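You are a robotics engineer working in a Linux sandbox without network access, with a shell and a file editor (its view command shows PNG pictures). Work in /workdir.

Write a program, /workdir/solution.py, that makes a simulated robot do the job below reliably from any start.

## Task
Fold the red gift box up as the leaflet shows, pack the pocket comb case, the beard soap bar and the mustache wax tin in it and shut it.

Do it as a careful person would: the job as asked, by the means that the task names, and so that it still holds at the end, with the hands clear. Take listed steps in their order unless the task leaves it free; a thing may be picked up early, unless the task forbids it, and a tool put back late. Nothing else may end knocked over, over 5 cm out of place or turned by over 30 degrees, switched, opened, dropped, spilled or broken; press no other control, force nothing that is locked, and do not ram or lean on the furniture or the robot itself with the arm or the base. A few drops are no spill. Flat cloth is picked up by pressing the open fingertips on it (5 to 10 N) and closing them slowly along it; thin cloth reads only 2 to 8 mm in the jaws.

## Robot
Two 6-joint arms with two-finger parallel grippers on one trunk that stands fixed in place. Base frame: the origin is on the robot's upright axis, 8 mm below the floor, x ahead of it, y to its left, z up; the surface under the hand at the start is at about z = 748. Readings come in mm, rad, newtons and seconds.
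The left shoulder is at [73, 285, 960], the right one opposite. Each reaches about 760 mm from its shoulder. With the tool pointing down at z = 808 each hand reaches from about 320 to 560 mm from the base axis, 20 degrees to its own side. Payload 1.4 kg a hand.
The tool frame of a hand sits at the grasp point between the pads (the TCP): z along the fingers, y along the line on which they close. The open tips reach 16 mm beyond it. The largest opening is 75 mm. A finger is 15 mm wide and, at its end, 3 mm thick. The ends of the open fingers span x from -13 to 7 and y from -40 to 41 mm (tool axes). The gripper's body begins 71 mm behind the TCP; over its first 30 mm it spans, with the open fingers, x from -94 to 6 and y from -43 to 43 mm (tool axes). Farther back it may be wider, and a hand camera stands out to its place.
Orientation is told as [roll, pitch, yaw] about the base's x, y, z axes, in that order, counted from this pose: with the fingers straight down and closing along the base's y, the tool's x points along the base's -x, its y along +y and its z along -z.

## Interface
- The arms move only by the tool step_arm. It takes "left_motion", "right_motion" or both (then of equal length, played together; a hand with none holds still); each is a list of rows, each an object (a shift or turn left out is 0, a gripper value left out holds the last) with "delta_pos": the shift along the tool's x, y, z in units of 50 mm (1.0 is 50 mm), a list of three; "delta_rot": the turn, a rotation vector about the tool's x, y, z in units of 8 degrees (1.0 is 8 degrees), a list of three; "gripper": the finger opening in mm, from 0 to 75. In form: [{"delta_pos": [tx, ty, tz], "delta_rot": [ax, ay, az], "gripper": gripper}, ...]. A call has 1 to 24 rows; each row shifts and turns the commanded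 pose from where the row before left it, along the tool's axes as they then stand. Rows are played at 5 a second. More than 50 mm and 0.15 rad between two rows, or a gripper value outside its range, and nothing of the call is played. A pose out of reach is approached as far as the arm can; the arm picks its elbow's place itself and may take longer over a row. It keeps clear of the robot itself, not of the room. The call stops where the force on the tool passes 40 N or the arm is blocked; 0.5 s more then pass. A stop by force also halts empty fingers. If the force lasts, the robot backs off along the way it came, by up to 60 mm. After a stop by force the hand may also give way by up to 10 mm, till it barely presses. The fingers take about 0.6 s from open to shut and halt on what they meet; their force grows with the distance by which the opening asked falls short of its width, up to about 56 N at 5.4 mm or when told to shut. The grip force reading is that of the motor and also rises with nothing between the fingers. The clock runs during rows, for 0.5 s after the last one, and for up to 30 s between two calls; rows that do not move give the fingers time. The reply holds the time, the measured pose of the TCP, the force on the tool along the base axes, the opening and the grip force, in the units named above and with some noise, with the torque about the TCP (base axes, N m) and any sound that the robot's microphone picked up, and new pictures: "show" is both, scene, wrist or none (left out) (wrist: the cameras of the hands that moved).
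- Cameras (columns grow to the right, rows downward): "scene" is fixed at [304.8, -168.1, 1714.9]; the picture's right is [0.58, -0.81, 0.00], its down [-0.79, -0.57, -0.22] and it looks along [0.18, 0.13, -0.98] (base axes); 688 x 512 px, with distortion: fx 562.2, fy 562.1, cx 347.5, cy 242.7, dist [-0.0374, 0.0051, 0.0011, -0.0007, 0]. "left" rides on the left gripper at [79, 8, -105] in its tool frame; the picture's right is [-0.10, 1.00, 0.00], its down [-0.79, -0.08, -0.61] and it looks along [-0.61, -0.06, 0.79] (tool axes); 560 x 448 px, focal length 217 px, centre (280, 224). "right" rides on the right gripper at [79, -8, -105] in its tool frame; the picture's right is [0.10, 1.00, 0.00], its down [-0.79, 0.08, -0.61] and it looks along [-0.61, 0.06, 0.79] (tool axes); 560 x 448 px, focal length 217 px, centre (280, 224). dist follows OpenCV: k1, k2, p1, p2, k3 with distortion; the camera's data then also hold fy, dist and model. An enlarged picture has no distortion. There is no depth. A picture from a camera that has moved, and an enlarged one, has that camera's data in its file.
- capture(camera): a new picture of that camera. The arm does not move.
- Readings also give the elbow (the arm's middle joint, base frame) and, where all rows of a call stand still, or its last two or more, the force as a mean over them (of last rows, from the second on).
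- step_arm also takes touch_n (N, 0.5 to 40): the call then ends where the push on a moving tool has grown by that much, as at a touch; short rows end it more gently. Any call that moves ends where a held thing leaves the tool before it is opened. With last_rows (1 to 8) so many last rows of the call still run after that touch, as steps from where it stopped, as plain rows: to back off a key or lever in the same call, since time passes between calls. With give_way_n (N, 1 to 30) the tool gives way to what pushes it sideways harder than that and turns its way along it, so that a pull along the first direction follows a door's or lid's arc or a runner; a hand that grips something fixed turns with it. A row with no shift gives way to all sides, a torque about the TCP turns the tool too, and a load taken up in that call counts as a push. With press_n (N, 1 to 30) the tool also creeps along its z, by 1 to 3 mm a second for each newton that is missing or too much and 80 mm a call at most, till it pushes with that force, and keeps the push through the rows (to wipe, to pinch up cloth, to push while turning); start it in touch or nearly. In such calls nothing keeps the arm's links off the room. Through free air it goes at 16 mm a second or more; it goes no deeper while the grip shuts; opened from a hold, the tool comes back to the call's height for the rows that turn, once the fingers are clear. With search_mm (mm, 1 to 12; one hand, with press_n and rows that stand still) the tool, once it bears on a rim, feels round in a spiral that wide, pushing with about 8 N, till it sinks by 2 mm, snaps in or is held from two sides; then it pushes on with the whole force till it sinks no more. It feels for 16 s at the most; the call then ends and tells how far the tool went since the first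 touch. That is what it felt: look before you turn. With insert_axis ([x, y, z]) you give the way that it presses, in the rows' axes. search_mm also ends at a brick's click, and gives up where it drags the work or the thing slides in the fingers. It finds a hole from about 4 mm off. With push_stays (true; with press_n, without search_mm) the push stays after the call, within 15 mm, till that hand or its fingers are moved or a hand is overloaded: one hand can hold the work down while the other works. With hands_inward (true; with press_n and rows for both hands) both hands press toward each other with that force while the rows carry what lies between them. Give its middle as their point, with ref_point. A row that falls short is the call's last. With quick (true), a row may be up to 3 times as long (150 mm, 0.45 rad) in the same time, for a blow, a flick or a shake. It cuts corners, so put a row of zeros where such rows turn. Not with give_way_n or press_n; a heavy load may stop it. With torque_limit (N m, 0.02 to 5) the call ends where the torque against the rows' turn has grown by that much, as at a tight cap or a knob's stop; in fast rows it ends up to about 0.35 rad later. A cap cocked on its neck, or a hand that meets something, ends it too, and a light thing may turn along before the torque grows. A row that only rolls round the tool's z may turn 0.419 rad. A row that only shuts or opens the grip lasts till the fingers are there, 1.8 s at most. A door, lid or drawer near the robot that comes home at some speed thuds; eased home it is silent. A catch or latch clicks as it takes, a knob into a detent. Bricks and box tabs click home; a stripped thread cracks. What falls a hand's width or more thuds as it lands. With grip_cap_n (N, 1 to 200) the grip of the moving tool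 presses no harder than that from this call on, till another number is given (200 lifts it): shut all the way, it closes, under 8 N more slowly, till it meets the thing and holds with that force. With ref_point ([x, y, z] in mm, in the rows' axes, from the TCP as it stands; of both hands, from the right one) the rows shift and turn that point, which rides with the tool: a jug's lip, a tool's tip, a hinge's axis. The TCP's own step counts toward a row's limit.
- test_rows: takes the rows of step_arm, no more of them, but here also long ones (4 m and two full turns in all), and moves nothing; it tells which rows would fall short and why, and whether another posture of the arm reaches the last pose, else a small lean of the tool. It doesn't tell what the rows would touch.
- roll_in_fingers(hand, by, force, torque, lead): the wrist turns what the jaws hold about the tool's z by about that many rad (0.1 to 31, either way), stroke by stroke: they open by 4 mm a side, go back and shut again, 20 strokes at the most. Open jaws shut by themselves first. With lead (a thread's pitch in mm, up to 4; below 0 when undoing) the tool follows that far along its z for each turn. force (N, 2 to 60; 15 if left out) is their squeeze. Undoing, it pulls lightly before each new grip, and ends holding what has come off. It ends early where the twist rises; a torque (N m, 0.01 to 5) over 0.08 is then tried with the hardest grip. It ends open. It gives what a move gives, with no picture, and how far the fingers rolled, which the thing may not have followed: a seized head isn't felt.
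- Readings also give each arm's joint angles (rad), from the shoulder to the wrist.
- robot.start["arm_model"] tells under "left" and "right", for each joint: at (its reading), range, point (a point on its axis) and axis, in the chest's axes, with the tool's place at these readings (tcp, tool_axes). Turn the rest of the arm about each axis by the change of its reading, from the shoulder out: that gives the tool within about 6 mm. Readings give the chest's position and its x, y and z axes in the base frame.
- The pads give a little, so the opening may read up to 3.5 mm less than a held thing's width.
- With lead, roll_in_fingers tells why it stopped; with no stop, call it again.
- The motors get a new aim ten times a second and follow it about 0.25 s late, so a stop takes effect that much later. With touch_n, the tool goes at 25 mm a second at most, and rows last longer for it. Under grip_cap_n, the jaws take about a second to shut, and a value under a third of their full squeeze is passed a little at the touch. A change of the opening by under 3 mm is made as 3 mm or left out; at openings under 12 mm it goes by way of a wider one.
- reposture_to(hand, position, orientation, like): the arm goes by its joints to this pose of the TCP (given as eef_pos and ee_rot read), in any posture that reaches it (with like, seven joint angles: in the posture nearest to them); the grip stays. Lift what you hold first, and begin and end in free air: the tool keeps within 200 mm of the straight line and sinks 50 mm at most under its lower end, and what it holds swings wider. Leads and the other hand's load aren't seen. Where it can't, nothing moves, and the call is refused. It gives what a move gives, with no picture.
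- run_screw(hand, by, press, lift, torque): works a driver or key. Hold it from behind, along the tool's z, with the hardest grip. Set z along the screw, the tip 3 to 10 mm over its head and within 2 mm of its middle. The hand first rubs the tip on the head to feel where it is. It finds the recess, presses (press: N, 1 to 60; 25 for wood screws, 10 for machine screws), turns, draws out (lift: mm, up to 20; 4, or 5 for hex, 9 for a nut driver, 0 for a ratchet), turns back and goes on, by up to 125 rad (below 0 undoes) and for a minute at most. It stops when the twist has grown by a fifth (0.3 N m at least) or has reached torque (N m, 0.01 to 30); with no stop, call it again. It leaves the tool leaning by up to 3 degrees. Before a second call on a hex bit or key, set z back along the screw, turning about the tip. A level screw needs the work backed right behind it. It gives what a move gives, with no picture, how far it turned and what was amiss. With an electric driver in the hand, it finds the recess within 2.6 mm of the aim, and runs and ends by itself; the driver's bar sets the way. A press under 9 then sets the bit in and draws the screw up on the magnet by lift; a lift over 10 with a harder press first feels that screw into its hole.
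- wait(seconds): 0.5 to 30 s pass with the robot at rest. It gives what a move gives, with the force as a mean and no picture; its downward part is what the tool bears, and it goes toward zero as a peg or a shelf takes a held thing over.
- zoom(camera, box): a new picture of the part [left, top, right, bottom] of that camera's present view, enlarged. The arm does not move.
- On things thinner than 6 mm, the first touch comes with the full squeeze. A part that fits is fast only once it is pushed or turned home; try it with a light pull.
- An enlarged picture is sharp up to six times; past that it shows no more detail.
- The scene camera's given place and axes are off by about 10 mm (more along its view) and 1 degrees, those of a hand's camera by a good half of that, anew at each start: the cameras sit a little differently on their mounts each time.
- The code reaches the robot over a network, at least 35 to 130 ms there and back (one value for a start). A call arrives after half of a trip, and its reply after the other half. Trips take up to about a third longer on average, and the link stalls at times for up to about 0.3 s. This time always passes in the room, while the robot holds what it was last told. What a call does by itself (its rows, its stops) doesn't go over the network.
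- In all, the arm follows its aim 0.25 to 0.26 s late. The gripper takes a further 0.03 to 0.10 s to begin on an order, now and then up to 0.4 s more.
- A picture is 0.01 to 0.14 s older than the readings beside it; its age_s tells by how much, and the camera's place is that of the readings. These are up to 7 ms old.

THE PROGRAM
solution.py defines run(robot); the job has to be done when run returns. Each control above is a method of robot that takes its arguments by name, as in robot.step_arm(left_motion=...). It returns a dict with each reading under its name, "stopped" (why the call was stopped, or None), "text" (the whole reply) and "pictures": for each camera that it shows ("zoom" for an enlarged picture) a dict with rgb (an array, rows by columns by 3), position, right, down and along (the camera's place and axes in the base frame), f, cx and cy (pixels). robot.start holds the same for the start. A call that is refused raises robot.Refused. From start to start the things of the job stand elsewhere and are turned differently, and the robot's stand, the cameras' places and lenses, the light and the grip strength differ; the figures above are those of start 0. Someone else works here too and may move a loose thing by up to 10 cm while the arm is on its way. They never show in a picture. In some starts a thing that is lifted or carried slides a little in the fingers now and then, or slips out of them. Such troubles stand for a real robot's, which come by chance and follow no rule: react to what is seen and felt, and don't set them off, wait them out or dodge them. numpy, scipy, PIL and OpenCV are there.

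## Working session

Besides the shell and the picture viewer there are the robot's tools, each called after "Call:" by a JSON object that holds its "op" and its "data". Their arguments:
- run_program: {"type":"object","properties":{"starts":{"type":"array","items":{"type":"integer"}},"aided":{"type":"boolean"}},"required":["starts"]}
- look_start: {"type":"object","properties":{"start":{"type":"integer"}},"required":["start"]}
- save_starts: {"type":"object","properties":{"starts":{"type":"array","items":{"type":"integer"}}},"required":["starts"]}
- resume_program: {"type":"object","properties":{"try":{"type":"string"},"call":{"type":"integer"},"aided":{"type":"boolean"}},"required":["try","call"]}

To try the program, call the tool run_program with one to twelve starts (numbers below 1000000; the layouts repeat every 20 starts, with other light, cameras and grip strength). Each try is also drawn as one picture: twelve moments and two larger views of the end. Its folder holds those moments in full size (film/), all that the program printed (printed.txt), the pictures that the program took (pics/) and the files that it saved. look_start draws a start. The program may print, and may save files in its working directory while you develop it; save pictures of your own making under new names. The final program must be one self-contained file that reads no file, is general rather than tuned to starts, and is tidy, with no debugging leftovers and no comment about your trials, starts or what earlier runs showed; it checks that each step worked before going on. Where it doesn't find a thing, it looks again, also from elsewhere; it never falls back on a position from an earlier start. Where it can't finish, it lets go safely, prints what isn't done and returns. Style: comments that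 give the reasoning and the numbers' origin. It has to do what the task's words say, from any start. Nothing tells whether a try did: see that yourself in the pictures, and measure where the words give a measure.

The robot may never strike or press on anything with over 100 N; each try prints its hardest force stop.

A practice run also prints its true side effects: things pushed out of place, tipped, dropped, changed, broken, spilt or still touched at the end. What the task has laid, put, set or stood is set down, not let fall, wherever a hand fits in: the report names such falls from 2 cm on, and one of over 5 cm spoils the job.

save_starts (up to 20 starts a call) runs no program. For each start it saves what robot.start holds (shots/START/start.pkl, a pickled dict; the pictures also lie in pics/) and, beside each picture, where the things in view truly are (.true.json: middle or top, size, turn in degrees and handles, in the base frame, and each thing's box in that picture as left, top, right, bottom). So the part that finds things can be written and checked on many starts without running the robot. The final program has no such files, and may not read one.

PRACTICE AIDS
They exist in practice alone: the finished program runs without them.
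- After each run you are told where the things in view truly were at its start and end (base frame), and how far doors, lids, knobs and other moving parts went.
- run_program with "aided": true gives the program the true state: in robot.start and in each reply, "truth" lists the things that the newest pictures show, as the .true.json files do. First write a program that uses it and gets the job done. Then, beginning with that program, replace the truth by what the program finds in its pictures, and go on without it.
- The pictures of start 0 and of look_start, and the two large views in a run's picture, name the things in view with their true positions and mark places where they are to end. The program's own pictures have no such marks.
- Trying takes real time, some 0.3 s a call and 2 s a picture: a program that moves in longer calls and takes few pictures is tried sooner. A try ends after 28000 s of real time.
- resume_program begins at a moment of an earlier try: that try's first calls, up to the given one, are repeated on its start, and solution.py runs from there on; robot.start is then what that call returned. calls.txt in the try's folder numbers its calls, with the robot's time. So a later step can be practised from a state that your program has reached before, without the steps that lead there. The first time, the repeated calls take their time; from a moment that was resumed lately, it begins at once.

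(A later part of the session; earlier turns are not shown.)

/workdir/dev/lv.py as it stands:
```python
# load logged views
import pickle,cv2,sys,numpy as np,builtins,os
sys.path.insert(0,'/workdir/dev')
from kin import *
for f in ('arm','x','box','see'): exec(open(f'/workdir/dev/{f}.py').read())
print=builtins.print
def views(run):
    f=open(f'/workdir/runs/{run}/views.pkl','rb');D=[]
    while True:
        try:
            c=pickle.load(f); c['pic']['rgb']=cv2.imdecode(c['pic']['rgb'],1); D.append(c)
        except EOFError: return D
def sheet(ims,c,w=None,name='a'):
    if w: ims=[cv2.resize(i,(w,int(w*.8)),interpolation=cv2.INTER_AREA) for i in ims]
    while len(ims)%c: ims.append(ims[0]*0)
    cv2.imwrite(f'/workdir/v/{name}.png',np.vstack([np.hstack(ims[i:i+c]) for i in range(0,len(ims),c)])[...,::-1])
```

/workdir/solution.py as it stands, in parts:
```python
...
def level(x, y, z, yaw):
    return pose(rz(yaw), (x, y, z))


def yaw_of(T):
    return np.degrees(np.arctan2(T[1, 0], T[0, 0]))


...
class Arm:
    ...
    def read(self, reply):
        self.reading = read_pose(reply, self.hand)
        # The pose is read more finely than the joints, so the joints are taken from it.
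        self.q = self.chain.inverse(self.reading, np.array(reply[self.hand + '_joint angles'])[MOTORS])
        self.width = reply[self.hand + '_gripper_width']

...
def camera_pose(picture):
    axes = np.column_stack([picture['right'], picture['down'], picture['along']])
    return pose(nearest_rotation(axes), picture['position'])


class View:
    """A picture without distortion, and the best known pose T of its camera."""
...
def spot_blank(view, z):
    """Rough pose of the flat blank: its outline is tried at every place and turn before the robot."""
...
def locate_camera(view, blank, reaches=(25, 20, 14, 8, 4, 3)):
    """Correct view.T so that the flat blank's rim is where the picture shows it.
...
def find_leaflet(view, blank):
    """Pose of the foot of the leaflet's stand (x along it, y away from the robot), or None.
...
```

```bash
cd /workdir; sed -n 560,775p solution.py
```

```text
    def plan(self, xs, ys, z):
        """The level z as seen from straight above: a row for each y, a column for each x."""
        return self.colour(self.project(np.stack(np.meshgrid(xs, ys, [z]), -1)[:, :, 0]))


def is_red(rgb):
    return (rgb[..., 0] > 1.7 * rgb[..., 1]) & (rgb[..., 0] > 35)


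def white_of(rgb):
    """The colour of the bare table in a picture, which differs from camera to camera."""
    rgb = rgb[::4, ::4].reshape(-1, 3)
    grey = rgb[(rgb.max(1) < 1.5 * rgb.min(1)) & (rgb[:, 1] > 75)]
    return np.median(grey, 0) if len(grey) > 100 else np.array([160., 150, 135])


def rim_points(outline, spacing):
    """Points along the longer sides of an anticlockwise outline, and their outward normals."""
    points, normals = [], []
    for a, b in zip(outline[:-1], outline[1:]):
        length, along = norm(b - a), unit(b - a)
        if length >= 8:
            for distance in np.linspace(2, length - 2, max(2, int(length / spacing))):
                points.append((*(a + distance * along), 0))
                normals.append((along[1], -along[0], 0))
    return np.array(points), np.array(normals)


RIM, RIM_NORMAL = rim_points(OUTLINE, 4)
PLAIN = (np.abs(RIM[:, 0]) < 206) | (np.abs(np.abs(RIM[:, 1]) - 29.5) > 12)    # not on the four tabs
RIM, RIM_NORMAL = RIM[PLAIN], RIM_NORMAL[PLAIN]


def spot_blank(view, z):
    """Rough pose of the flat blank: its outline is tried at every place and turn before the robot."""
    xs, ys = np.arange(-120, 881, 5.), np.arange(-600, 601, 5.)
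    plan = view.plan(xs, ys, z)
    red = is_red(plan)
    if not red.any():
        return None
    # Red speaks for the blank and bright table against it; dark things may just hide it.
    votes = np.float32(red) - (~red & (plan[..., 1] > .8 * np.median(plan[red, 0])))
    best, found = 1000, None        # the whole blank has about 3900 cells
    for yaw in range(-180, 180, 5):
        shape = np.zeros((121, 121), 'f')
        cv2.fillPoly(shape, [np.int32(np.round(OUTLINE @ rz(yaw)[:2, :2].T / 5 + 60))], 1)
        match = cv2.matchTemplate(votes, 2 * shape - cv2.dilate(shape, np.ones((7, 7))), cv2.TM_CCORR)
        _, score, _, (i, j) = cv2.minMaxLoc(match)
        if score > best:
            best, found = score, level(xs[i + 60], ys[j + 60], z, yaw)
    return found


def red_to_table(view, pixels, normals, reach):
    """Where red card gives way to bright table along each normal, and whether it does."""
    steps = np.arange(-reach - 3, reach + 3.01, .5)
    rgb = view.colour(pixels[:, None] + normals[:, None] * steps[None, :, None])
    inside, outside, green = rgb[:, :-10], rgb[:, 10:], rgb[..., 1]
    fits = is_red(inside) & (outside[..., 0] < 1.45 * outside[..., 1]) & (outside[..., 1] > .7 * inside[..., 0])
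    score = (green[:, 6:-4] - green[:, 4:-6]) * fits / (1 + (steps[5:-5] / reach) ** 2)
    best = score.argmax(1)
    rise = np.maximum(np.diff(np.take_along_axis(green, best[:, None] + np.arange(11), 1)), 0) ** 2
    fine = (rise * (np.arange(10) * .5 + .25)).sum(1) / (rise.sum(1) + 1e-6)
    # Blur lets the brighter side eat 0.38 pixels into the darker one.
    return pixels + normals * (steps[best] + fine + .38)[:, None], score.max(1) > 4


def locate_camera(view, blank, reaches=(25, 20, 14, 8, 4, 3)):
    """Correct view.T so that the flat blank's rim is where the picture shows it.
    Gives the covariance of the result, or None if the rim does not fit."""
    for reach in reaches:
        rim = RIM.copy()
        faces_camera = ((apply(inv(blank), view.T[:3, 3]) - RIM) * RIM_NORMAL).sum(1) > 0
        rim[:, 2] = np.where(faces_camera, 0, 1.6)      # the card's lower or upper edge shows
        pixels = view.project(apply(blank, rim))
        along = unit(view.project(apply(blank, rim + RIM_NORMAL @ rz(90).T)) - pixels)
        out = view.project(apply(blank, rim + RIM_NORMAL)) - pixels
        out = unit(out - along * (out * along).sum(1)[:, None])
        seen, good = red_to_table(view, pixels, out, reach)
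        if good.sum() < 50:
            return None
        points, seen, out = apply(blank, rim[good]), seen[good], out[good]

        def misfit(step):
            return np.r_[((view.project(points, nudge(view.T, step)) - seen) * out).sum(1), step * .01 * reach]

        fit = least_squares(misfit, np.zeros(6), loss='cauchy', f_scale=reach / 6)
        view.T = nudge(view.T, fit.x)
    return inv(fit.jac.T @ fit.jac) / 4 if (np.abs(fit.fun[:-6]) < .7).mean() > .8 else None


def red_rim(view):
    """Pixels where the largest red patch meets the table, and their outward normals."""
    red = cv2.morphologyEx(np.uint8(is_red(view.rgb)), cv2.MORPH_CLOSE, np.ones((3, 3)))
    contours = cv2.findContours(red, cv2.RETR_EXTERNAL, cv2.CHAIN_APPROX_NONE)[0]
    if not contours:
        return np.zeros((0, 2)), np.zeros((0, 2))
    contour = np.float64(max(contours, key=cv2.contourArea)[:, 0])
    some = slice(0, None, max(3, len(contour) // 260))
    normals = unit(np.roll(contour, -4, 0) - np.roll(contour, 4, 0))[some, ::-1] * (-1, 1)
    pixels, good = red_to_table(view, contour[some], normals, 2)
    return pixels[good], normals[good]


class Calibration:
    """Finds one arm's errors from pictures of the flat blank taken by its hand camera:
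    six joint offsets, the camera's place and turn on the hand, the shoulder's shift and tilt."""

    SPREAD = np.array([1, 1, 1, 4, 4, 4, 6, 6, 6, 1, 1, 1, 25, 25, 15, 1.5, 1.5])   # likely sizes

    def __init__(self, arm, blank):
        self.arm, self.blank = arm, blank
        self.errors, self.joints, self.views, self.rims = np.zeros(17), [], [], []

    def add(self, picture):
        self.arm.nominal_mount = inv(self.arm.reading @ TIP) @ camera_pose(picture)
        self.joints.append(self.arm.q + self.arm.flex(self.arm.q))
        self.views.append(View(picture, None))
        self.rims.append(red_rim(self.views[-1]))

    def unpack(self, errors):
        shoulder = self.arm.chain.points[0]
        base = nudge(shift(*shoulder), np.r_[errors[12:], 0]) @ shift(*-shoulder)
        return np.radians(errors[:6]), base, nudge(self.arm.nominal_mount, errors[6:12])

    def cameras(self, errors):
        offsets, base, mount = self.unpack(errors)
        return [base @ self.arm.chain.forward(q + offsets) @ TIP @ mount for q in self.joints]

    def rough(self, scales):
        """Pair each seen rim point with the nearest like point of the outline, ever more strictly."""
        to_blank = inv(self.blank)
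        for scale in scales:
            weight = 10 + 2 * scale
            tree, pairs = cKDTree(np.c_[RIM, RIM_NORMAL * weight]), []
            for T, view, (pixels, normals) in zip(self.cameras(self.errors), self.views, self.rims):
                T = to_blank @ T
                points = view.on_plane(pixels, 1, T)
                out = unit(np.cross(view.on_plane(pixels + normals[:, ::-1] * (1, -1), 1, T) - points, (0, 0, 1)))
                distance, index = tree.query(np.c_[points, out * weight])
                pixel_size = np.abs(((view.on_plane(pixels + normals, 1, T) - points) * out).sum(1))
                near = distance < 10 + 4 * scale
                pairs.append((view, pixels[near], index[near], scale * (.5 + .5 * pixel_size[near])))

            def misfit(errors):
                return np.concatenate([((view.on_plane(pixels, 1, to_blank @ T) - RIM[i]) * RIM_NORMAL[i]).sum(1) / size
                                       for T, (view, pixels, i, size) in zip(self.cameras(errors), pairs)])

            miss = misfit(self.errors)
            J = np.column_stack([(misfit(self.errors + step) - miss) / 1e-3 for step in 1e-3 * np.eye(17)])
            trust = .3 / (1 + miss ** 2)
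            self.errors = self.errors - np.linalg.solve(J.T * trust @ J + np.diag(self.SPREAD ** -2),
                                                        J.T @ (trust * miss) + self.errors / self.SPREAD ** 2)
        self.arm.offsets, self.arm.base, self.arm.mount = self.unpack(self.errors)

    def fine(self):
        """Locate the camera in each picture and fit the errors to those poses.  True if they agree."""
        weights = []
        for T, view in zip(self.cameras(self.errors), self.views):
            view.T = T
            cov = locate_camera(view, self.blank, (6, 4, 3))
            unmodelled = np.diag([.4, .4, .4, .1, .1, .1]) ** 2
            weights.append(np.zeros((6, 6)) if cov is None else inv(np.linalg.cholesky(cov + unmodelled)))

        def misfit(errors):
            gaps = [inv(view.T) @ T for T, view in zip(self.cameras(errors), self.views)]
            rows = [w @ np.r_[gap[:3, 3], np.degrees(logr(gap[:3, :3]))] for w, gap in zip(weights, gaps)]
            return np.r_[np.ravel(rows), errors / self.SPREAD]

        fit = least_squares(misfit, self.errors, loss='soft_l1', f_scale=2)
        self.errors = fit.x
        self.arm.offsets, self.arm.base, self.arm.mount = self.unpack(self.errors)
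        return sum(w.any() and norm(miss) < 6 for w, miss in zip(weights, fit.fun[:-17].reshape(-1, 6))) >= 7


def find_leaflet(view, blank):
    """Pose of the foot of the leaflet's stand (x along it, y away from the robot), or None.
    The leaflet's lowest row is two drawings in the card's own red, 200 mm apart."""
    xs, ys = np.arange(440, 900, 3.), np.arange(-560, 560, 3.)
    plan = view.plan(xs, ys, blank[2, 3] + 38)
    card = np.median(view.colour(view.project(apply(blank, .7 * RIM))[None])[0], 0)
    red = np.uint8((plan[..., 0] > plan[..., 1] * (card[0] / card[1]) ** .6) & (plan[..., 0] > 35))
    hidden = view.on_plane(view.project(apply(blank, RIM + 4 * RIM_NORMAL)), blank[2, 3] + 38)
    cv2.fillPoly(red, [np.int32((hidden[:, :2] - (xs[0], ys[0])) / 3)], 0)
    _, _, stats, centres = cv2.connectedComponentsWithStats(cv2.morphologyEx(red, cv2.MORPH_CLOSE, np.ones((3, 3))))
    spots = (xs[0], ys[0]) + 3 * centres
    rays = np.insert(spots, 2, blank[2, 3] + 38, 1) - view.T[:3, 3]
    areas = 9 * stats[:, 4] * rays[:, 2] / (rays @ (-.87, 0, .5))       # on the leaning board
    spots = spots[(2200 < areas) & (areas < 11000)]
    pairs = [(a, b) for a in spots for b in spots if a[1] - b[1] > 160 and norm(a - b) < 225]
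    if not pairs:
        return None
    a, b = min(pairs, key=lambda pair: pair[0][0] + pair[1][0])
    return level(*(a + b) / 2, blank[2, 3], np.degrees(np.arctan2(*(b - a)[::-1]))) @ shift(0, -24, 0)


def leaflet_room(leaflet, points):
    """How far the points keep from the leaflet, a board 420 mm wide that leans back by 30 degrees."""
    if leaflet is None:
        return np.inf
    along, ahead, up = apply(inv(leaflet), points).T
    return np.maximum(.55 * up - ahead, np.abs(along) - 212).min()


def find_table(views, blank):
    """The outline of as much of the table top as the views show.  The blank may hang over its edge."""
    xs, ys, cells = np.arange(100, 700, 5.), np.arange(-620, 620, 5.), []
    for view in views:
        plan = view.plan(xs, ys, blank[2, 3])
        ratio = plan / white_of(plan)
        table = np.uint8((ratio.min(2) > .72) & (ratio.max(2) < 1.15 * ratio.min(2)))
        table = cv2.morphologyEx(table, cv2.MORPH_OPEN, np.ones((5, 5)))
        cells += [patch for patch in cv2.findContours(table, cv2.RETR_EXTERNAL, cv2.CHAIN_APPROX_SIMPLE)[0]
                  if cv2.contourArea(patch) > 1500]
    if not cells:
```

```bash
cd /workdir; sed -n 1035,1300p solution.py; cat runs/144_start134/printed.txt; ls runs/145_start134 runs/145_start134/pics; cat runs/145_start134/printed.txt
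```

```text
    SURVEY = [((150, 0, 150), (270, 8, 0)), ((140, 20, 140), (330, 15)), ((150, -30, 140), (225, 15, 320)),
              ((140, 30, 130), (20, 20, 0)), ((150, 80, 75), (270, 22, 290)), ((110, 60, 75), (270, 60, 352)),
              ((120, 30, 70), (245, 60, 335)), ((90, 20, 65), (300, 45, 330)), ((90, -60, 60), (0, 25, 350)),
              ((90, 30, 60), (0, 45, 330)), ((170, 0, 60), (0, 42)), ((120, 30, 60), (0, 32, 300)),
              ((120, 20, 60), (270, 36, 290)), ((190, 10, 60), (270, 8, 320))]
    # From here a hand camera sees the whole box past the fingers, and the scene camera sees it too.
    LOOKOUT = aim((265, -70, 175), facing(345, 50), jaws=0)
    INWARD = aim((50, 110, 1010), facing(345))      # high above the trunk, from the base's origin

    def __init__(self, robot):
        super().__init__(robot)
        self.cameras = robot.start['pictures']
        self.scene = self.cameras['scene']
        self.scene_fix = np.eye(4)      # corrects the given pose of the scene camera
        self.box = level(385, 0, 740, -90)      # nominal, until the blank has been found
        self.folds = {crease(side, name): 0. for side in HANDS for name in PANELS if name != 'base'}
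        self.locked = set()             # the creases that cannot move any more
        self.leaflet = self.table = None
        self.folding = False            # from then on the box stays square before the robot
        self.lid_home = False           # whether the lid was felt to go all the way down
        self.way_out = {}               # of the hand that holds the box

    def world(self, hand, target, frame=None):
        frame = (self.box if frame is None else frame) @ MIRROR[hand]
        return Aim(frame @ target.pose @ SWAP_FINGERS[hand], frame[:3, :3] @ target.force, target.jaws)

    def own(self, hand, T, jaws=None):
        """A pose of the fingertips in the base frame, as an aim of that hand."""
        return Aim(inv(self.box @ MIRROR[hand]) @ T @ SWAP_FINGERS[hand], np.zeros(3), jaws)

    def here(self, hand):
        arm = self.arms[hand]
        return self.own(hand, arm.tip(arm.goal.q))

    def stray(self, hand):
        """How far the fingertips have stopped from their goal, in that hand's half of the box frame."""
        return self.arms[hand].error() @ (self.box @ MIRROR[hand])[:3, :3]

    def go(self, hand, *aims, other=(), step=25, turn=.12, exact=False, **options):
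        """Move along straight lines, at step mm and turn rad a row; the other hand may move too.
        exact is for motions that end in free air, where the hand can be made to arrive."""
        plans = {hand: aims, OTHER[hand]: other} if other else {hand: aims}
        before = {h: self.arms[h].q for h in plans}
        self.play({h: self.arms[h].line([self.world(h, a) for a in plans[h]], step, turn) for h in plans}, **options)
        if exact:
            free = [h for h in plans if not self.arms[h].goal.force.any()]
            for h in free:
                self.arms[h].learn(before[h])
            self.settle(free)

    def swing(self, targets, frame=None, **options):
        self.play({hand: self.arms[hand].arc(self.world(hand, target, frame).pose, target.jaws)
                   for hand, target in targets.items()}, **options)

    @staticmethod
    def gate(target):
        """Beside the box and above the things, where the hand has room to turn."""
        u, v, z = target.pose[:3, 3]
        return beside(target, max(225 - u, 15), min(0, 20 - v / 2), max(105 - z, 10))

    def enter(self, hand, target):
        self.swing({hand: self.gate(target)})
        self.go(hand, beside(target))

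    def leave(self, hand):
        here = self.here(hand)
        path = [here] + self.way_out.pop(hand, [])
        self.go(hand, *path, self.gate(path[-1]))

    def withdraw(self):
        """Both hands to the lookouts.  The holder goes last, or a bent flap would fling the box away."""
        nominal = level(385, 0, self.box[2, 3], -90)
        for hand in sorted(HANDS, key=lambda h: h in self.way_out):
            u, _, z = self.here(hand).pose[:3, 3]
            if self.folding and (u < 220 or z < 100):
                self.leave(hand)
            elif z < 70:
                self.go(hand, beside(self.here(hand), z=75 - z))
        self.swing(dict.fromkeys(HANDS, self.LOOKOUT), nominal, grip_cap_n=200)

    def park(self):
        """Both hands high up beside their shoulders, out of the scene camera's view of the table."""
        self.swing(dict.fromkeys(HANDS, aim((470, 0, 0), facing(270), jaws=0)), level(215, 0, 985, -90))

    def scene_view(self, point=None, radius=None):
        """An enlarged picture by the scene camera round a point, or of all that it sees.
        The camera may stand beside the robot; the arm on that side then swings inward for the picture."""
        height, width = self.scene['rgb'].shape[:2]
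        window, camera = [0, 0, width, height], self.scene_fix @ camera_pose(self.scene)
        grid = np.array([(x, y, 0) for x in np.linspace(-1, 1, 7) for y in np.linspace(-1, 1, 7)])
        spots = (450, 0, self.box[2, 3]) + grid * (200, 400, 0)
        if point is not None:
            window, spots = self.window(self.scene, camera, point, radius), point + grid * radius / 2
        arm = self.arms['left' if camera[1, 3] > 0 else 'right']
        inward = self.world(arm.hand, self.INWARD, level(0, 0, 0, -90)).pose
        path = [arm.goal]
        if arm.hides(arm.q, camera, spots) > arm.hides(arm.solve(inward), camera, spots) + .15:
            path += arm.arc(inward, None)
            self.play({arm.hand: path})
        picture = self.call('zoom', camera='scene', box=window)['pictures']['zoom']
        if path[1:]:
            self.play({arm.hand: path[::-1]})
        return View(picture, self.scene_fix @ camera_pose(picture))

    def hand_view(self, hand, point, radius):
        arm = self.arms[hand]
        window = self.window(self.cameras[hand], arm.tip() @ arm.mount, point, radius)
        picture = self.call('zoom', camera=hand, box=window)['pictures']['zoom']
        fix = arm.tip() @ arm.mount @ inv(arm.reading @ TIP @ arm.nominal_mount)
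        return View(picture, fix @ camera_pose(picture))

    def scout(self, hand, aside, ahead, camera):
        """All that a hand camera sees from high above the table, with the camera at that azimuth."""
        self.swing({hand: aim((aside, ahead, 245), facing(camera), jaws=75)}, level(290, 0, self.box[2, 3], -90))
        return self.hand_view(hand, self.box[:3, 3], np.inf)

    @staticmethod
    def window(picture, T, point, radius):
        size = np.array(picture['rgb'].shape[1::-1])
        x, y, z = apply(inv(T), point)
        z = max(z, 1)
        half = size * min(.5, picture['f'] * radius / z / size[1])
        centre = np.clip(picture['f'] * np.array([x, y]) / z + (picture['cx'], picture['cy']), half, size - half)
        return [int(n) for n in (*(centre - half), *(centre + half))]

    def find_blank(self):
        """Locate the flat blank.  It lies level, which corrects the scene camera's tilt as well."""
        for _ in range(3):
            guess = spot_blank(self.scene_view(), self.box[2, 3])
            if guess is not None:
                view = self.scene_view(apply(guess, (0, 60, 0)), 265)
                camera = view.T
                if locate_camera(view, guess) is not None:
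                    return camera @ inv(view.T) @ guess
            self.withdraw()
            self.park()
        raise Failure('the flat box cannot be found')

    def calibrate(self):
        self.park()
        for attempt in range(3):
            seen = self.find_blank()
            self.box = level(*seen[:3, 3], yaw_of(seen))
            self.scene_fix = self.box @ inv(seen) @ self.scene_fix
            frame = level(360, .6 * apply(self.box, (0, 50, 0))[1] + 20 * attempt, self.box[2, 3], -90)
            fits = [Calibration(arm, self.box) for arm in self.arms.values()]
            for number, (point, posture) in enumerate(self.SURVEY):
                before = {hand: arm.q for hand, arm in self.arms.items()}
                self.swing(dict.fromkeys(HANDS, aim(point, facing(*posture), jaws=75)), frame)
                for hand, arm in self.arms.items():
                    arm.learn(before[hand])
                pictures = self.play(dict.fromkeys(HANDS, []), show='wrist')['pictures']
                for fit in fits:
                    fit.add(pictures[fit.arm.hand])
                    if number == 3:     # a first estimate, before the hands go low
                        fit.rough([40, 40, 30, 30, 20, 20, 14, 10, 7, 5, 3, 2, 2])
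            for fit in fits:
                fit.rough([10, 7, 5, 3, 2, 2])
            agreed = all([fit.fine() for fit in fits])
            self.park()
            if agreed and apart(self.find_blank(), self.box)[0] < 8:    # nobody has moved the blank
                break
        else:
            raise Failure('the arms cannot be calibrated')
        # So far all is in the scene camera's frame; the shoulders know better where the robot is.
        gaps = [arm.chain.points[0] - apply(arm.base, arm.chain.points[0]) for arm in self.arms.values()]
        centring = shift(*np.mean(gaps, 0))
        self.box, self.scene_fix = centring @ self.box, centring @ self.scene_fix
        for arm in self.arms.values():
            arm.base = centring @ arm.base
        self.leaflet = find_leaflet(self.scene_view(), self.box)
        self.table = find_table([self.scout(hand, 350, 0, 350) for hand in HANDS], self.box)

    def inspect(self, expected):
        """Measure the box's pose and folds from the lookouts; expected holds the folds that should have changed."""
        middle = apply(self.box, (0, 60 if expected.get('back', self.folds['back']) < 60 else 0, 40))
        # Even a true fit may match little more than half of the contours, where red stands before red.
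        for radius, enough in (240, .55), (340, .42):
            views = [self.scene_view(middle, radius)] + [self.hand_view(h, middle + (0, 0, 40), radius) for h in HANDS]
            measurement = Measurement(views, self.box)
            if radius > 240:
                measurement.search(self.folds)
            box, folds, share = measurement.fit(self.folds, expected, self.locked)
            if share > enough:
                self.box, self.folds = box, folds
                return
        raise Failure('the box cannot be made out any more')

    def screens(self, view, point):
        """The corners of those panels of the box that may stand between a camera and a point."""
        return [apply(T, corners) for T, corners in zip(self.box @ sheet_poses(self.folds), CORNERS)
                if apply(inv(T), [view.T[:3, 3], point])[:, 2].prod() < 0]

    def find(self, name):
        """Where a thing lies now, by the scene camera or else by a hand camera from several places."""
        def search(overview, close_up):
            for guess in spot_thing(overview, name, self.box[2, 3]):
                view = close_up(guess[:3, 3])
                if (place := fit_thing(view, name, guess, self.screens(view, apply(guess, (0, 0, 16))))) is not None:
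                    return place

        self.park()
        if (place := search(self.scene_view(), lambda point: self.scene_view(point, 110))) is not None:
            return place
        for hand in sorted(HANDS, key=lambda h: h != THINGS[name].hand):
            for outlook in (400, 0, 270), (280, 0, 350), (300, 120, 290), (130, 0, 270):
                place = search(self.scout(hand, *outlook), lambda point: self.hand_view(hand, point, 130))
                if place is not None:
                    return place
            self.park()
        raise Failure(f'the {name} cannot be found')

# ---------------------------------------------------------------------------- folding

class Folder(Bench):
    """The single folds.  Each begins with both hands clear; `hand` folds and the other one holds.

    Points of touch are taken from the die cut, about 10 mm inside a free edge for the longest lever.
    The hand's leans keep its 100 mm wide body and its camera off the table, the card and the other hand.
    The angle `top` to which a crease is bent follows from sprung_back(), the waits from the card's creep.
    """

    def angle(self, hand, name):
        return self.folds[crease(hand, name)]

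    def hold_flat(self, hand, point, R, force, jaws=0, clear=(0, 0, 28)):
        """Press card that lies on the table.  The hand lands gently before it bears down."""
        spot = aim((*point, 3), R, jaws=jaws)
        self.enter(hand, beside(spot, *clear))
        self.way_out[hand] = [beside(spot, *clear)]
        self.go(hand, beside(spot, z=25), beside(spot, z=7), step=12, exact=True)
        self.bear_down(hand, spot, force)
        return pressing(spot, force)

    def hold_side(self, hand, force):
        """Two spread fingertips on the flat side flap keep the box from turning."""
        self.hold_flat(hand, (178, 0), facing(0, 35), force, 70, clear=(20, -8, 30))

    def hold_middle(self, hand):
        return self.hold_flat(hand, (28, 0), facing(0, 42), 20, 52)

    def hold_base(self, hand):
        return self.hold_flat(hand, (36, -7), facing(9, 28, 342), 12, clear=(26, -7, 72))

    def hold_wall(self, hand, force, v=-10, u=70, rock=20):
        """Lay the shut fingers across the top of a finished side wall."""
        spot = aim((u, v, 60), abreast(72, rock), jaws=0)
        if self.here(hand).pose[0, 3] > 200:
            self.enter(hand, beside(spot, 40, 0, 30))
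        self.go(hand, beside(spot, 40, 0, 30), beside(spot, z=8), exact=True)
        self.way_out[hand] = [beside(spot, z=10), beside(spot, 60, -15 - v / 2, 24)]
        self.bear_down(hand, spot, force)

    def hold_corner(self, hand):
        """At the wall's front end the hand leaves room for the lid and for the other hand."""
        self.hold_wall(hand, 14, v=-42, u=73, rock=18)

    def hold_any_side(self, hand):
        if self.angle(hand, 'outer') > 60:
            self.hold_wall(hand, 10)
        else:
            self.hold_side(hand, 12)

    def bear_down(self, hand, spot, force):
        self.go(hand, *[pressing(spot, 3)] * 3, step=3)
        if self.stray(hand)[2] < -7:
fold the back: stopped in row 11 (right hand): the arm was blocked; the commanded pose is now the measured one
pack the wax tin: stopped in row 4 (left hand): the held thing left the tool; the commanded pose is now the measured one
The box is folded, packed and shut.
runs/145_start134:
calls.txt
film
film.png
look.png
pics
printed.txt
solution.py

runs/145_start134/pics:
458_scene.json
458_scene.png
459_left.json
459_left.png
460_right.json
460_right.png
['right_eef_pos: [464.9, -87.2, 785.2]', 'right_wrist_force: [2.0, -0.8, -0.2]', 'right_wrist_torque: [0.03, 0.04, -0.01]', 'right_joint angles: [0.143, 1.401, 0.0, 0.81, 1.216, 0.386, -0.051]', 'right_elbow: [336.9, -260.0, 1003.9]', 'stopped in row 11 (right hand): the arm was blocked; the commanded pose is now the measured one']
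```

```bash
cd /workdir; cat src/lv.py | head -60; cat runs/144_start134/pics/036_zoom.json; cat runs/144_start134/pics/035_zoom.json; sed -n 520,560p solution.py; ls shots | tr '\n' ' '; ls shots/0 shots/0/pics
```

```text
# offline access to logged views
import pickle,cv2,sys,glob,os,numpy as np
exec(''.join(open(f).read() for f in sorted(glob.glob('/workdir/src/p[0-9]*.py'))))
np.set_printoptions(suppress=True,precision=1,linewidth=200)
def stream(p):
    if not os.path.exists(p): return []
    f=open(p,'rb');D=[]
    while True:
        try: D.append(pickle.load(f))
        except EOFError: return D
def views(run): return stream(f'/workdir/runs/{run}/views.pkl')
def rgb(c): return cv2.imdecode(c['pic']['rgb'],1)
def view(c): return View({**c['pic'],'rgb':rgb(c)},c['T'])
def insp(run):
    V=views(run); I=stream(f'/workdir/runs/{run}/insp.pkl')
    for i in I: i['views']=[v for v in V if v['call']<=i['call'] and v['by'].startswith(('inspect','survey'))][-3:]; i['run']=run
    return I
def sheet(ims,c,w=None,name='a'):
    if w: ims=[cv2.resize(np.uint8(i),(w,int(w*.78)),interpolation=cv2.INTER_AREA) for i in ims]
    while len(ims)%c: ims.append(ims[0]*0)
    cv2.imwrite(f'/workdir/v/{name}.png',np.vstack([np.hstack(ims[i:i+c]) for i in range(0,len(ims),c)])[...,::-1])
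}


def thing_outline(name):
    """Points round the foot of a thing, in its own frame."""
    thing = THINGS[name]
    ring = np.array([(*cos_sin(angle), 0) for angle in np.arange(0, 360, 22.5)])
    if not thing.round:
        ring /= np.abs(ring).max(1, keepdims=True)
    return ring * thing.size / 2


# ---------------------------------------------------------------------------- seeing

def camera_pose(picture):
    axes = np.column_stack([picture['right'], picture['down'], picture['along']])
    return pose(nearest_rotation(axes), picture['position'])


class View:
    """A picture without distortion, and the best known pose T of its camera."""

    def __init__(self, picture, T):
        self.T, self.focal = T, picture['f']
        self.centre = np.array([picture['cx'], picture['cy']]) - .5
        self.rgb = cv2.GaussianBlur(np.float32(picture['rgb']), (0, 0), .7)

    def project(self, points, T=None):
        T = self.T if T is None else T
        local = (points - T[:3, 3]) @ T[:3, :3]
        return self.centre + self.focal * local[..., :2] / np.maximum(local[..., 2:], 1)

    def on_plane(self, pixels, z, T=None):
        T = self.T if T is None else T
        rays = np.c_[(pixels - self.centre) / self.focal, np.ones(len(pixels))] @ T[:3, :3].T
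        return T[:3, 3] + rays * ((z - T[2, 3]) / np.minimum(rays[:, 2], -.02))[:, None]

    def colour(self, pixels):
        pixels = np.float32(np.clip(pixels, -9, 9999))
        return cv2.remap(self.rgb, pixels[..., 0], pixels[..., 1], cv2.INTER_LINEAR)

0 1 10 11 12 13 14 15 16 17 18 19 2 20 21 22 23 24 25 26 27 28 29 3 30 31 32 33 34 35 36 37 38 39 4 40 41 42 43 44 45 46 47 48 49 5 50 51 52 53 54 55 56 57 58 59 6 7 8 9 shots/0:
pics
start.pkl

shots/0/pics:
000_left.json
000_left.png
000_left.true.json
000_right.json
000_right.png
000_right.true.json
000_scene.json
000_scene.png
000_scene.true.jsoncat: runs/144_start134/pics/036_zoom.json: No such file or directory
cat: runs/144_start134/pics/035_zoom.json: No such file or directory
```

View /workdir/runs/144_start134/pics/036_zoom.png

```text
The path /workdir/runs/144_start134/pics/036_zoom.png does not exist. Please provide a valid path.
```

```bash
cd /workdir; ls runs/144_start134/pics | sed -n 60,100p | tr '\n' ' '; for n in 046 047 048 049 050; do echo; echo $n; cat runs/144_start134/pics/${n}_zoom.json 2>/dev/null | tr -d ' \n'; done; echo; cat shots/14/pics/000_scene.true.json | tr -d ' \n' | head -c 2500
```

```text
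038_left.png 038_right.json 038_right.png 040_left.json 040_left.png 040_right.json 040_right.png 043_zoom.json 043_zoom.png 044_zoom.json 044_zoom.png 045_zoom.json 045_zoom.png 047_zoom.json 047_zoom.png 050_zoom.json 050_zoom.png 052_zoom.json 052_zoom.png 053_zoom.json 053_zoom.png 055_zoom.json 055_zoom.png 056_zoom.json 056_zoom.png 059_zoom.json 059_zoom.png 060_zoom.json 060_zoom.png 062_zoom.json 062_zoom.png 063_zoom.json 063_zoom.png 071_zoom.json 071_zoom.png 096_zoom.json 096_zoom.png 097_zoom.json 097_zoom.png 098_zoom.json 098_zoom.png 
046

047
{"position":[285.4,435.5,1107.2],"right":[0.9976,0.041,0.0567],"down":[-0.0028,-0.7866,0.6174],"along":[0.0699,-0.6161,-0.7846],"f":217.0,"cx":280.0,"cy":224.0,"age_s":0.042}
048

049

050
{"position":[277.8,-436.5,1103.5],"right":[-0.9817,0.1729,0.0797],"down":[0.1857,0.7782,0.5999],"along":[0.0417,0.6038,-0.7961],"f":217.0,"cx":280.0,"cy":224.0,"age_s":0.02}
{"time_s":0.0,"things":[{"name":"redgiftbox","centre":[298.0,-159.0,744.0],"size":[176.0,112.0,2.0],"yaw":-97.0,"tilt":0,"foot_top_z":[743.0,745.0],"box":[330,259,436,352]},{"name":"pocketcombcase","centre":[478.0,-444.0,751.0],"size":[105.0,34.0,16.0],"yaw":73.0,"tilt":0,"foot_top_z":[743.0,759.0],"box":[534,241,584,287]},{"name":"redgiftboxinside","top":[302.0,-159.0,745.0],"size":[137.0,86.0],"yaw":-97.0},{"name":"beardsoapbar","centre":[292.0,-422.0,752.0],"size":[72.0,46.0,19.0],"yaw":68.0,"tilt":0,"foot_top_z":[743.0,762.0]},{"name":"mustachewaxtin","centre":[326.0,195.0,752.0],"size":[51.0,51.0,18.0],"yaw":-111.0,"tilt":0,"foot_top_z":[743.0,761.0],"box":[203,225,230,245]},{"name":"redgiftboxrightouterwall","centre":[285.0,-276.0,744.0],"moves":"turns","axis":[-0.99,0.11,0.0],"pivot":[288.0,-247.0,744.0],"now":-0.0,"shut_open":[90.0,0.0],"box":[416,303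,460,367]},{"name":"redgiftboxrightwalltop","centre":[281.0,-307.0,744.0],"moves":"turns","axis":[-0.99,0.11,0.0],"pivot":[281.0,-304.0,744.0],"now":0.0,"shut_open":[90.0,0.0],"box":[445,329,461,366]},{"name":"redgiftboxleftwalltop","centre":[315.0,-11.0,744.0],"moves":"turns","axis":[0.99,-0.11,0.0],"pivot":[315.0,-14.0,744.0],"now":0.0,"shut_open":[90.0,0.0],"box":[301,273,315,297]},{"name":"redgiftboxleftinnerwall","centre":[318.0,19.0,744.0],"handles":[[321.0,40.0,744.0]],"moves":"turns","axis":[0.99,-0.11,0.0],"pivot":[315.0,-9.0,744.0],"now":0.0,"shut_open":[90.0,0.0],"box":[275,242,317,296]},{"name":"redgiftboxrightinnerwall","centre":[278.0,-338.0,744.0],"handles":[[275.0,-358.0,744.0]],"moves":"turns","axis":[-0.99,0.11,0.0],"pivot":[281.0,-309.0,744.0],"now":0.0,"shut_open":[90.0,0.0],"box":[447,329,480,378]},{"name":"redgiftboxleftouterwall","centre":[311.0,-42.0,744.0],"moves":"turns","axis":[0.99,-0.11,0.0],"pivot":[308.0,-71.0,744.0],"now":-0.0,"shut_open":[90.0,0.0],"box":[302,248,355,312]},{"name":"redgiftboxrightfrontear","centre":[203.0,-259.0,744.0],"handles":[[204.0,-279.0,744.0]],"moves":"turns","axis":[-0.99,0.11,0.0],"pivot":[203.0,-235.0,744.0],"now":-0.0,"shut_open":[90.0,0.0],"box":[402,353,439,386]},{"name":"redgiftboxleftfrontear","centre":[228.0,-40.0,744.0],"handles":[[234.0,-21.0,744.0]],"moves":"turns","axis":[0.99,-0.11,0.0],"pivot":[223.0,-64.0,744.0],"now":-0.0,"shut_open":[90.0,0.0],"box":[297,302,330,339]},{"name":"redgiftboxrightbackear","centre":[368.0,-278.0,744.0],"handles":[[362.0,-297.0,744.0]],"moves":"turns","axis":[-0.99,0.11,0.0],"pivot":[373.0,-254.0,744.
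```

View /workdir/runs/144_start134/pics/045_zoom.png

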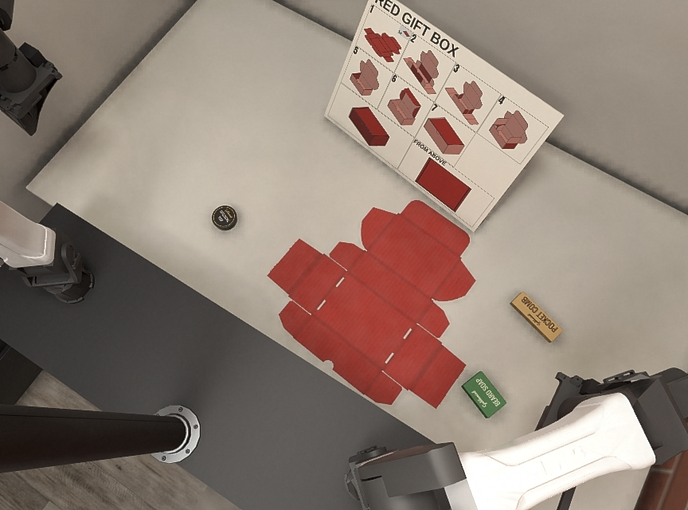

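View /workdir/runs/144_start134/pics/050_zoom.png

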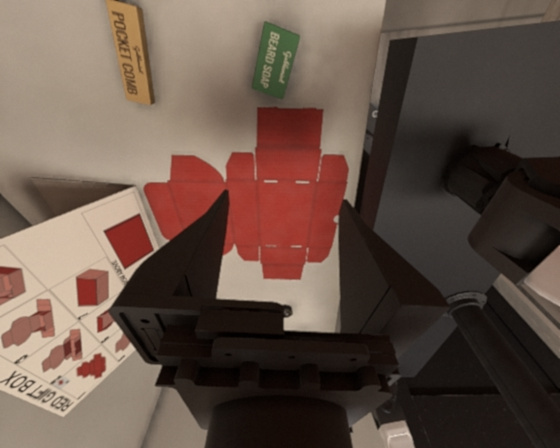

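```bash
cd /workdir; cat > src/lf.py <<'EOF'
import json,glob,sys,cv2,numpy as np
exec(open('/workdir/src/lv.py').read())
def load(p):
    d=json.load(open(p)); d['rgb']=cv2.imread(p[:-5]+'.png')[...,::-1]; return d
def setup(run):
    Z=sorted(glob.glob(f'/workdir/runs/{run}/pics/*_zoom.json'))
    P=[json.load(open(z)) for z in Z[:20]]
    # first hand zoom
    k=[i for i,p in enumerate(P) if abs(p['f']-217)<8 and p['position'][2]<1250][0]
    full,close,first=load(Z[k-1]),load(Z[k-2]),load(Z[k-3])
    v=View(first,camera_pose(first)); g=spot_blank(v,740)
    v=View(close,camera_pose(close)); cam=v.T
    if locate_camera(v,g) is None: return None
    seen=cam@inv(v.T)@g
    box=level(*seen[:3,3],yaw_of(seen)); fix=box@inv(seen)
    return View(full,fix@camera_pose(full)),box,Z[k-1]
if __name__=='__main__':
    for r in sorted(glob.glob('/workdir/runs/'+sys.argv[1])):
        run=r.split('/')[-1]
        try: s=setup(run)
        except Exception as e: print(run,'err',e); continue
        if s is None: print(run,'no'); continue
        v,box,z=s
        L=find_leaflet(v,box)
        print(run,box[:3,3],None if L is None else (L[:3,3],round(yaw_of(L))), z[-13:])
EOF
python3 src/lf.py '144_*'; python3 src/lf.py '127_*'; sed -n 2035,2100p solution.py; sed -n 1725,1745p solution.py
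```

```text
144_start120 [ 415.8 -123.   767. ] (array([728.7, -91.8, 767. ]), -100) 045_zoom.json
144_start121 [309.  -84.5 750.5] (array([669.2, -52.7, 750.5]), -88) 045_zoom.json
144_start123 [427.4  26.4 736.6] (array([560. ,  58.6, 736.6]), -87) 045_zoom.json
144_start124 [352.7 -19.5 756.3] (array([659.9,  96.6, 756.3]), -86) 045_zoom.json
144_start126 [280.9 -62.2 755.8] (array([622.5,  -8.3, 755.8]), -89) 045_zoom.json
144_start128 [437.4 -60.5 742.3] (array([ 704.5, -173.7,  742.3]), -102) 045_zoom.json
144_start130 [340.1  49.3 738. ] (array([655.3, 139.9, 738. ]), -83) 045_zoom.json
144_start133 [317.3  58.8 739. ] (array([618.4, -27.8, 739. ]), -105) 045_zoom.json
144_start134 [ 287.7 -152.9  749.5] (array([600.3, -43. , 749.5]), -100) 045_zoom.json
144_start136 [ 404.  -187.6  720.9] (array([ 730.1, -109.1,  720.9]), -87) 045_zoom.json
144_start137 [345.7  23.6 749.6] (array([695.9,  24.3, 749.6]), -94) 045_zoom.json
144_start139 [455.7 -32.7 732.2] (array([684.7, -32.7, 732.2]), -93) 045_zoom.json
127_start100 [ 381.2 -103.6  761.3] (array([703.3, -55. , 761.3]), -99) 053_zoom.json
127_start102 [274.7 -11.8 750.6] (array([630. , -80.2, 750.6]), -90) 045_zoom.json
127_start103 [464.4  60.6 759. ] (array([598.8,  90.9, 759. ]), -88) 045_zoom.json
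127_start105 [320.3  -4.  741.6] (array([615.9,  31.4, 741.6]), -90) 045_zoom.json
127_start106 [294.1 -51.  737.4] (array([640.7,  -3.8, 737.4]), -90) 045_zoom.json
127_start107 [332.1  66.9 747.1] (array([658.8,  82.2, 747.1]), -96) 045_zoom.json
127_start108 err list index out of range
127_start109 [429.   61.5 747.2] (array([707.3, -52.2, 747.2]), -86) 045_zoom.json
127_start111 [ 302.9 -147.5  747.1] (array([ 577.4, -162.2,  747.1]), -98) 045_zoom.json
127_start112 [311.9 -62.1 731.5] (array([642.9,  80.4, 731.5]), -88) 045_zoom.json
127_start115 [429.2  72.3 747.3] (array([659.5, 109.8, 747.3]), -85) 045_zoom.json
127_start118 [403.2 -83.  768.7] (array([754.8, -55.2, 768.7]), -88) 045_zoom.json
        self.folds.update(dict.fromkeys(self.locked, 90.))

    def slide(self, x=STATION, slack=8):
        """Bring the box square before the robot, its middle at that x."""
        goal = level(x, 0, self.box[2, 3], -90)
        self.until('slide the box into place',
                   lambda: alike(self.box, goal, 15, .06) and abs(self.box[0, 3] - x) < slack,
                   lambda: self.drag(goal), tries=14)

    def farthest(self, wanted, points, hand='right'):
        """The x for the box, up to the wanted one, at which those points on that hand's side clear the leaflet."""
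        while leaflet_room(self.leaflet, apply(level(wanted, 0, self.box[2, 3], -90) @ MIRROR[hand], points)) < 12:
            wanted -= 2
        return wanted

    def settle_box(self):
        """Put the box where the hands can work behind it, if the folding has shoved it away."""
        self.slide(self.farthest(385, np.vstack([self.edges(), self.BEHIND]), self.lead), slack=13)

    def clear_table(self):
        self.places = {name: self.find(name) for name in THINGS}
        for name in sorted(THINGS, key=lambda n: -abs(self.places[n][1, 3])):
            if self.in_the_way(name, self.places[name]):
                self.until(f'move the {name} aside', lambda: not self.in_the_way(name, self.locate(name)),
                           lambda: self.put_aside(name), tries=6)
        self.withdraw()

    def locate(self, name):
        self.places[name] = self.find(name)
        return self.places[name]

    def lift_back_wall(self):
        self.lead = max('right', 'left', key=lambda hand: self.farthest(385, self.BEHIND, hand))
        self.slide(self.farthest(335, RIM))
        self.folding = True
        self.lift_wall('back')

    def lift_wall(self, wall):
        def attempt(hand):
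            self.bend(hand, lambda h: self.pop_ear(h, wall), 22, tries=6, **{wall + '_ear': 33})
            self.raise_wall(hand, wall)

        self.bend(self.lead, attempt, 28, **{wall: 40, wall + '_ear': 36})
        self.until(f'flatten the {wall} ear', lambda: self.angle(self.lead, wall + '_ear') < 19,
                   lambda: self.flatten_ear(self.lead, wall), self.lead, **{wall + '_ear': 12})

    def lift_front_wall(self):
        # The front ear lies nearest to the trunk, so the box goes a little farther out for it.
        self.slide(self.farthest(self.STATION + 12, self.edges()), slack=7)
        self.lift_wall('front')

    def stand_long_walls(self):
        self.bend(self.lead, self.stand_back, 85, settle=True, back=92, back_ear=-4)
        self.bend(self.lead, self.stand_front, 85, settle=True, front=91, front_ear=-5)

    def fold_ears(self):
        for hand in self.lead, OTHER[self.lead]:
            self.bend(hand, self.fold_back_ear, 85, settle=True, back_ear=93)
            self.bend(hand, self.fold_front_ear, 85, settle=True, front_ear=93)
        # Folding its ears may leave a wall leaning out.  They would then stand too high for the sides to close over.
        self.bend(self.lead, lambda hand: self.stand_back(hand, 94, 3), 85, settle=True, back=89)
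        self.bend(self.lead, lambda hand: self.stand_front(hand, 94, 3), 85, settle=True, front=89)

    def fold_side(self, hand):
        clicks = self.clicks        # each side has two tabs
        self.slide()
    def edges(self):
        """Points along the edges of all panels as they are folded now, in the box frame."""
        return Measurement.place(sheet_poses(self.folds), EDGE_SHEET, EDGE)

    def course(self, goal, most_travel=np.inf, most_turn=180):
        """Poses of the box on its way toward the goal; it gives way to the leaflet."""
        pivot = np.array([0, 49., 0])       # the middle of the smallest circle round the blank
        turn = np.clip(yaw_of(inv(self.box) @ goal), -most_turn, most_turn)
        start = apply(self.box, pivot)
        travel = apply(goal, pivot) - start
        travel = unit(travel) * min(norm(travel), most_travel)
        course, edges = [self.box], self.edges()
        for part in np.linspace(0, 1, 7)[1:]:
            T = level(*(start + part * travel), yaw_of(self.box) + part * turn) @ shift(*-pivot)
            while leaflet_room(self.leaflet, apply(T, edges)) < 6:
                T = shift(-2, 0, 0) @ T
            course.append(T)
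        return course

    def drag(self, goal):
        """One stroke of sliding and turning the box toward the goal, with both hands pressing on it."""
```

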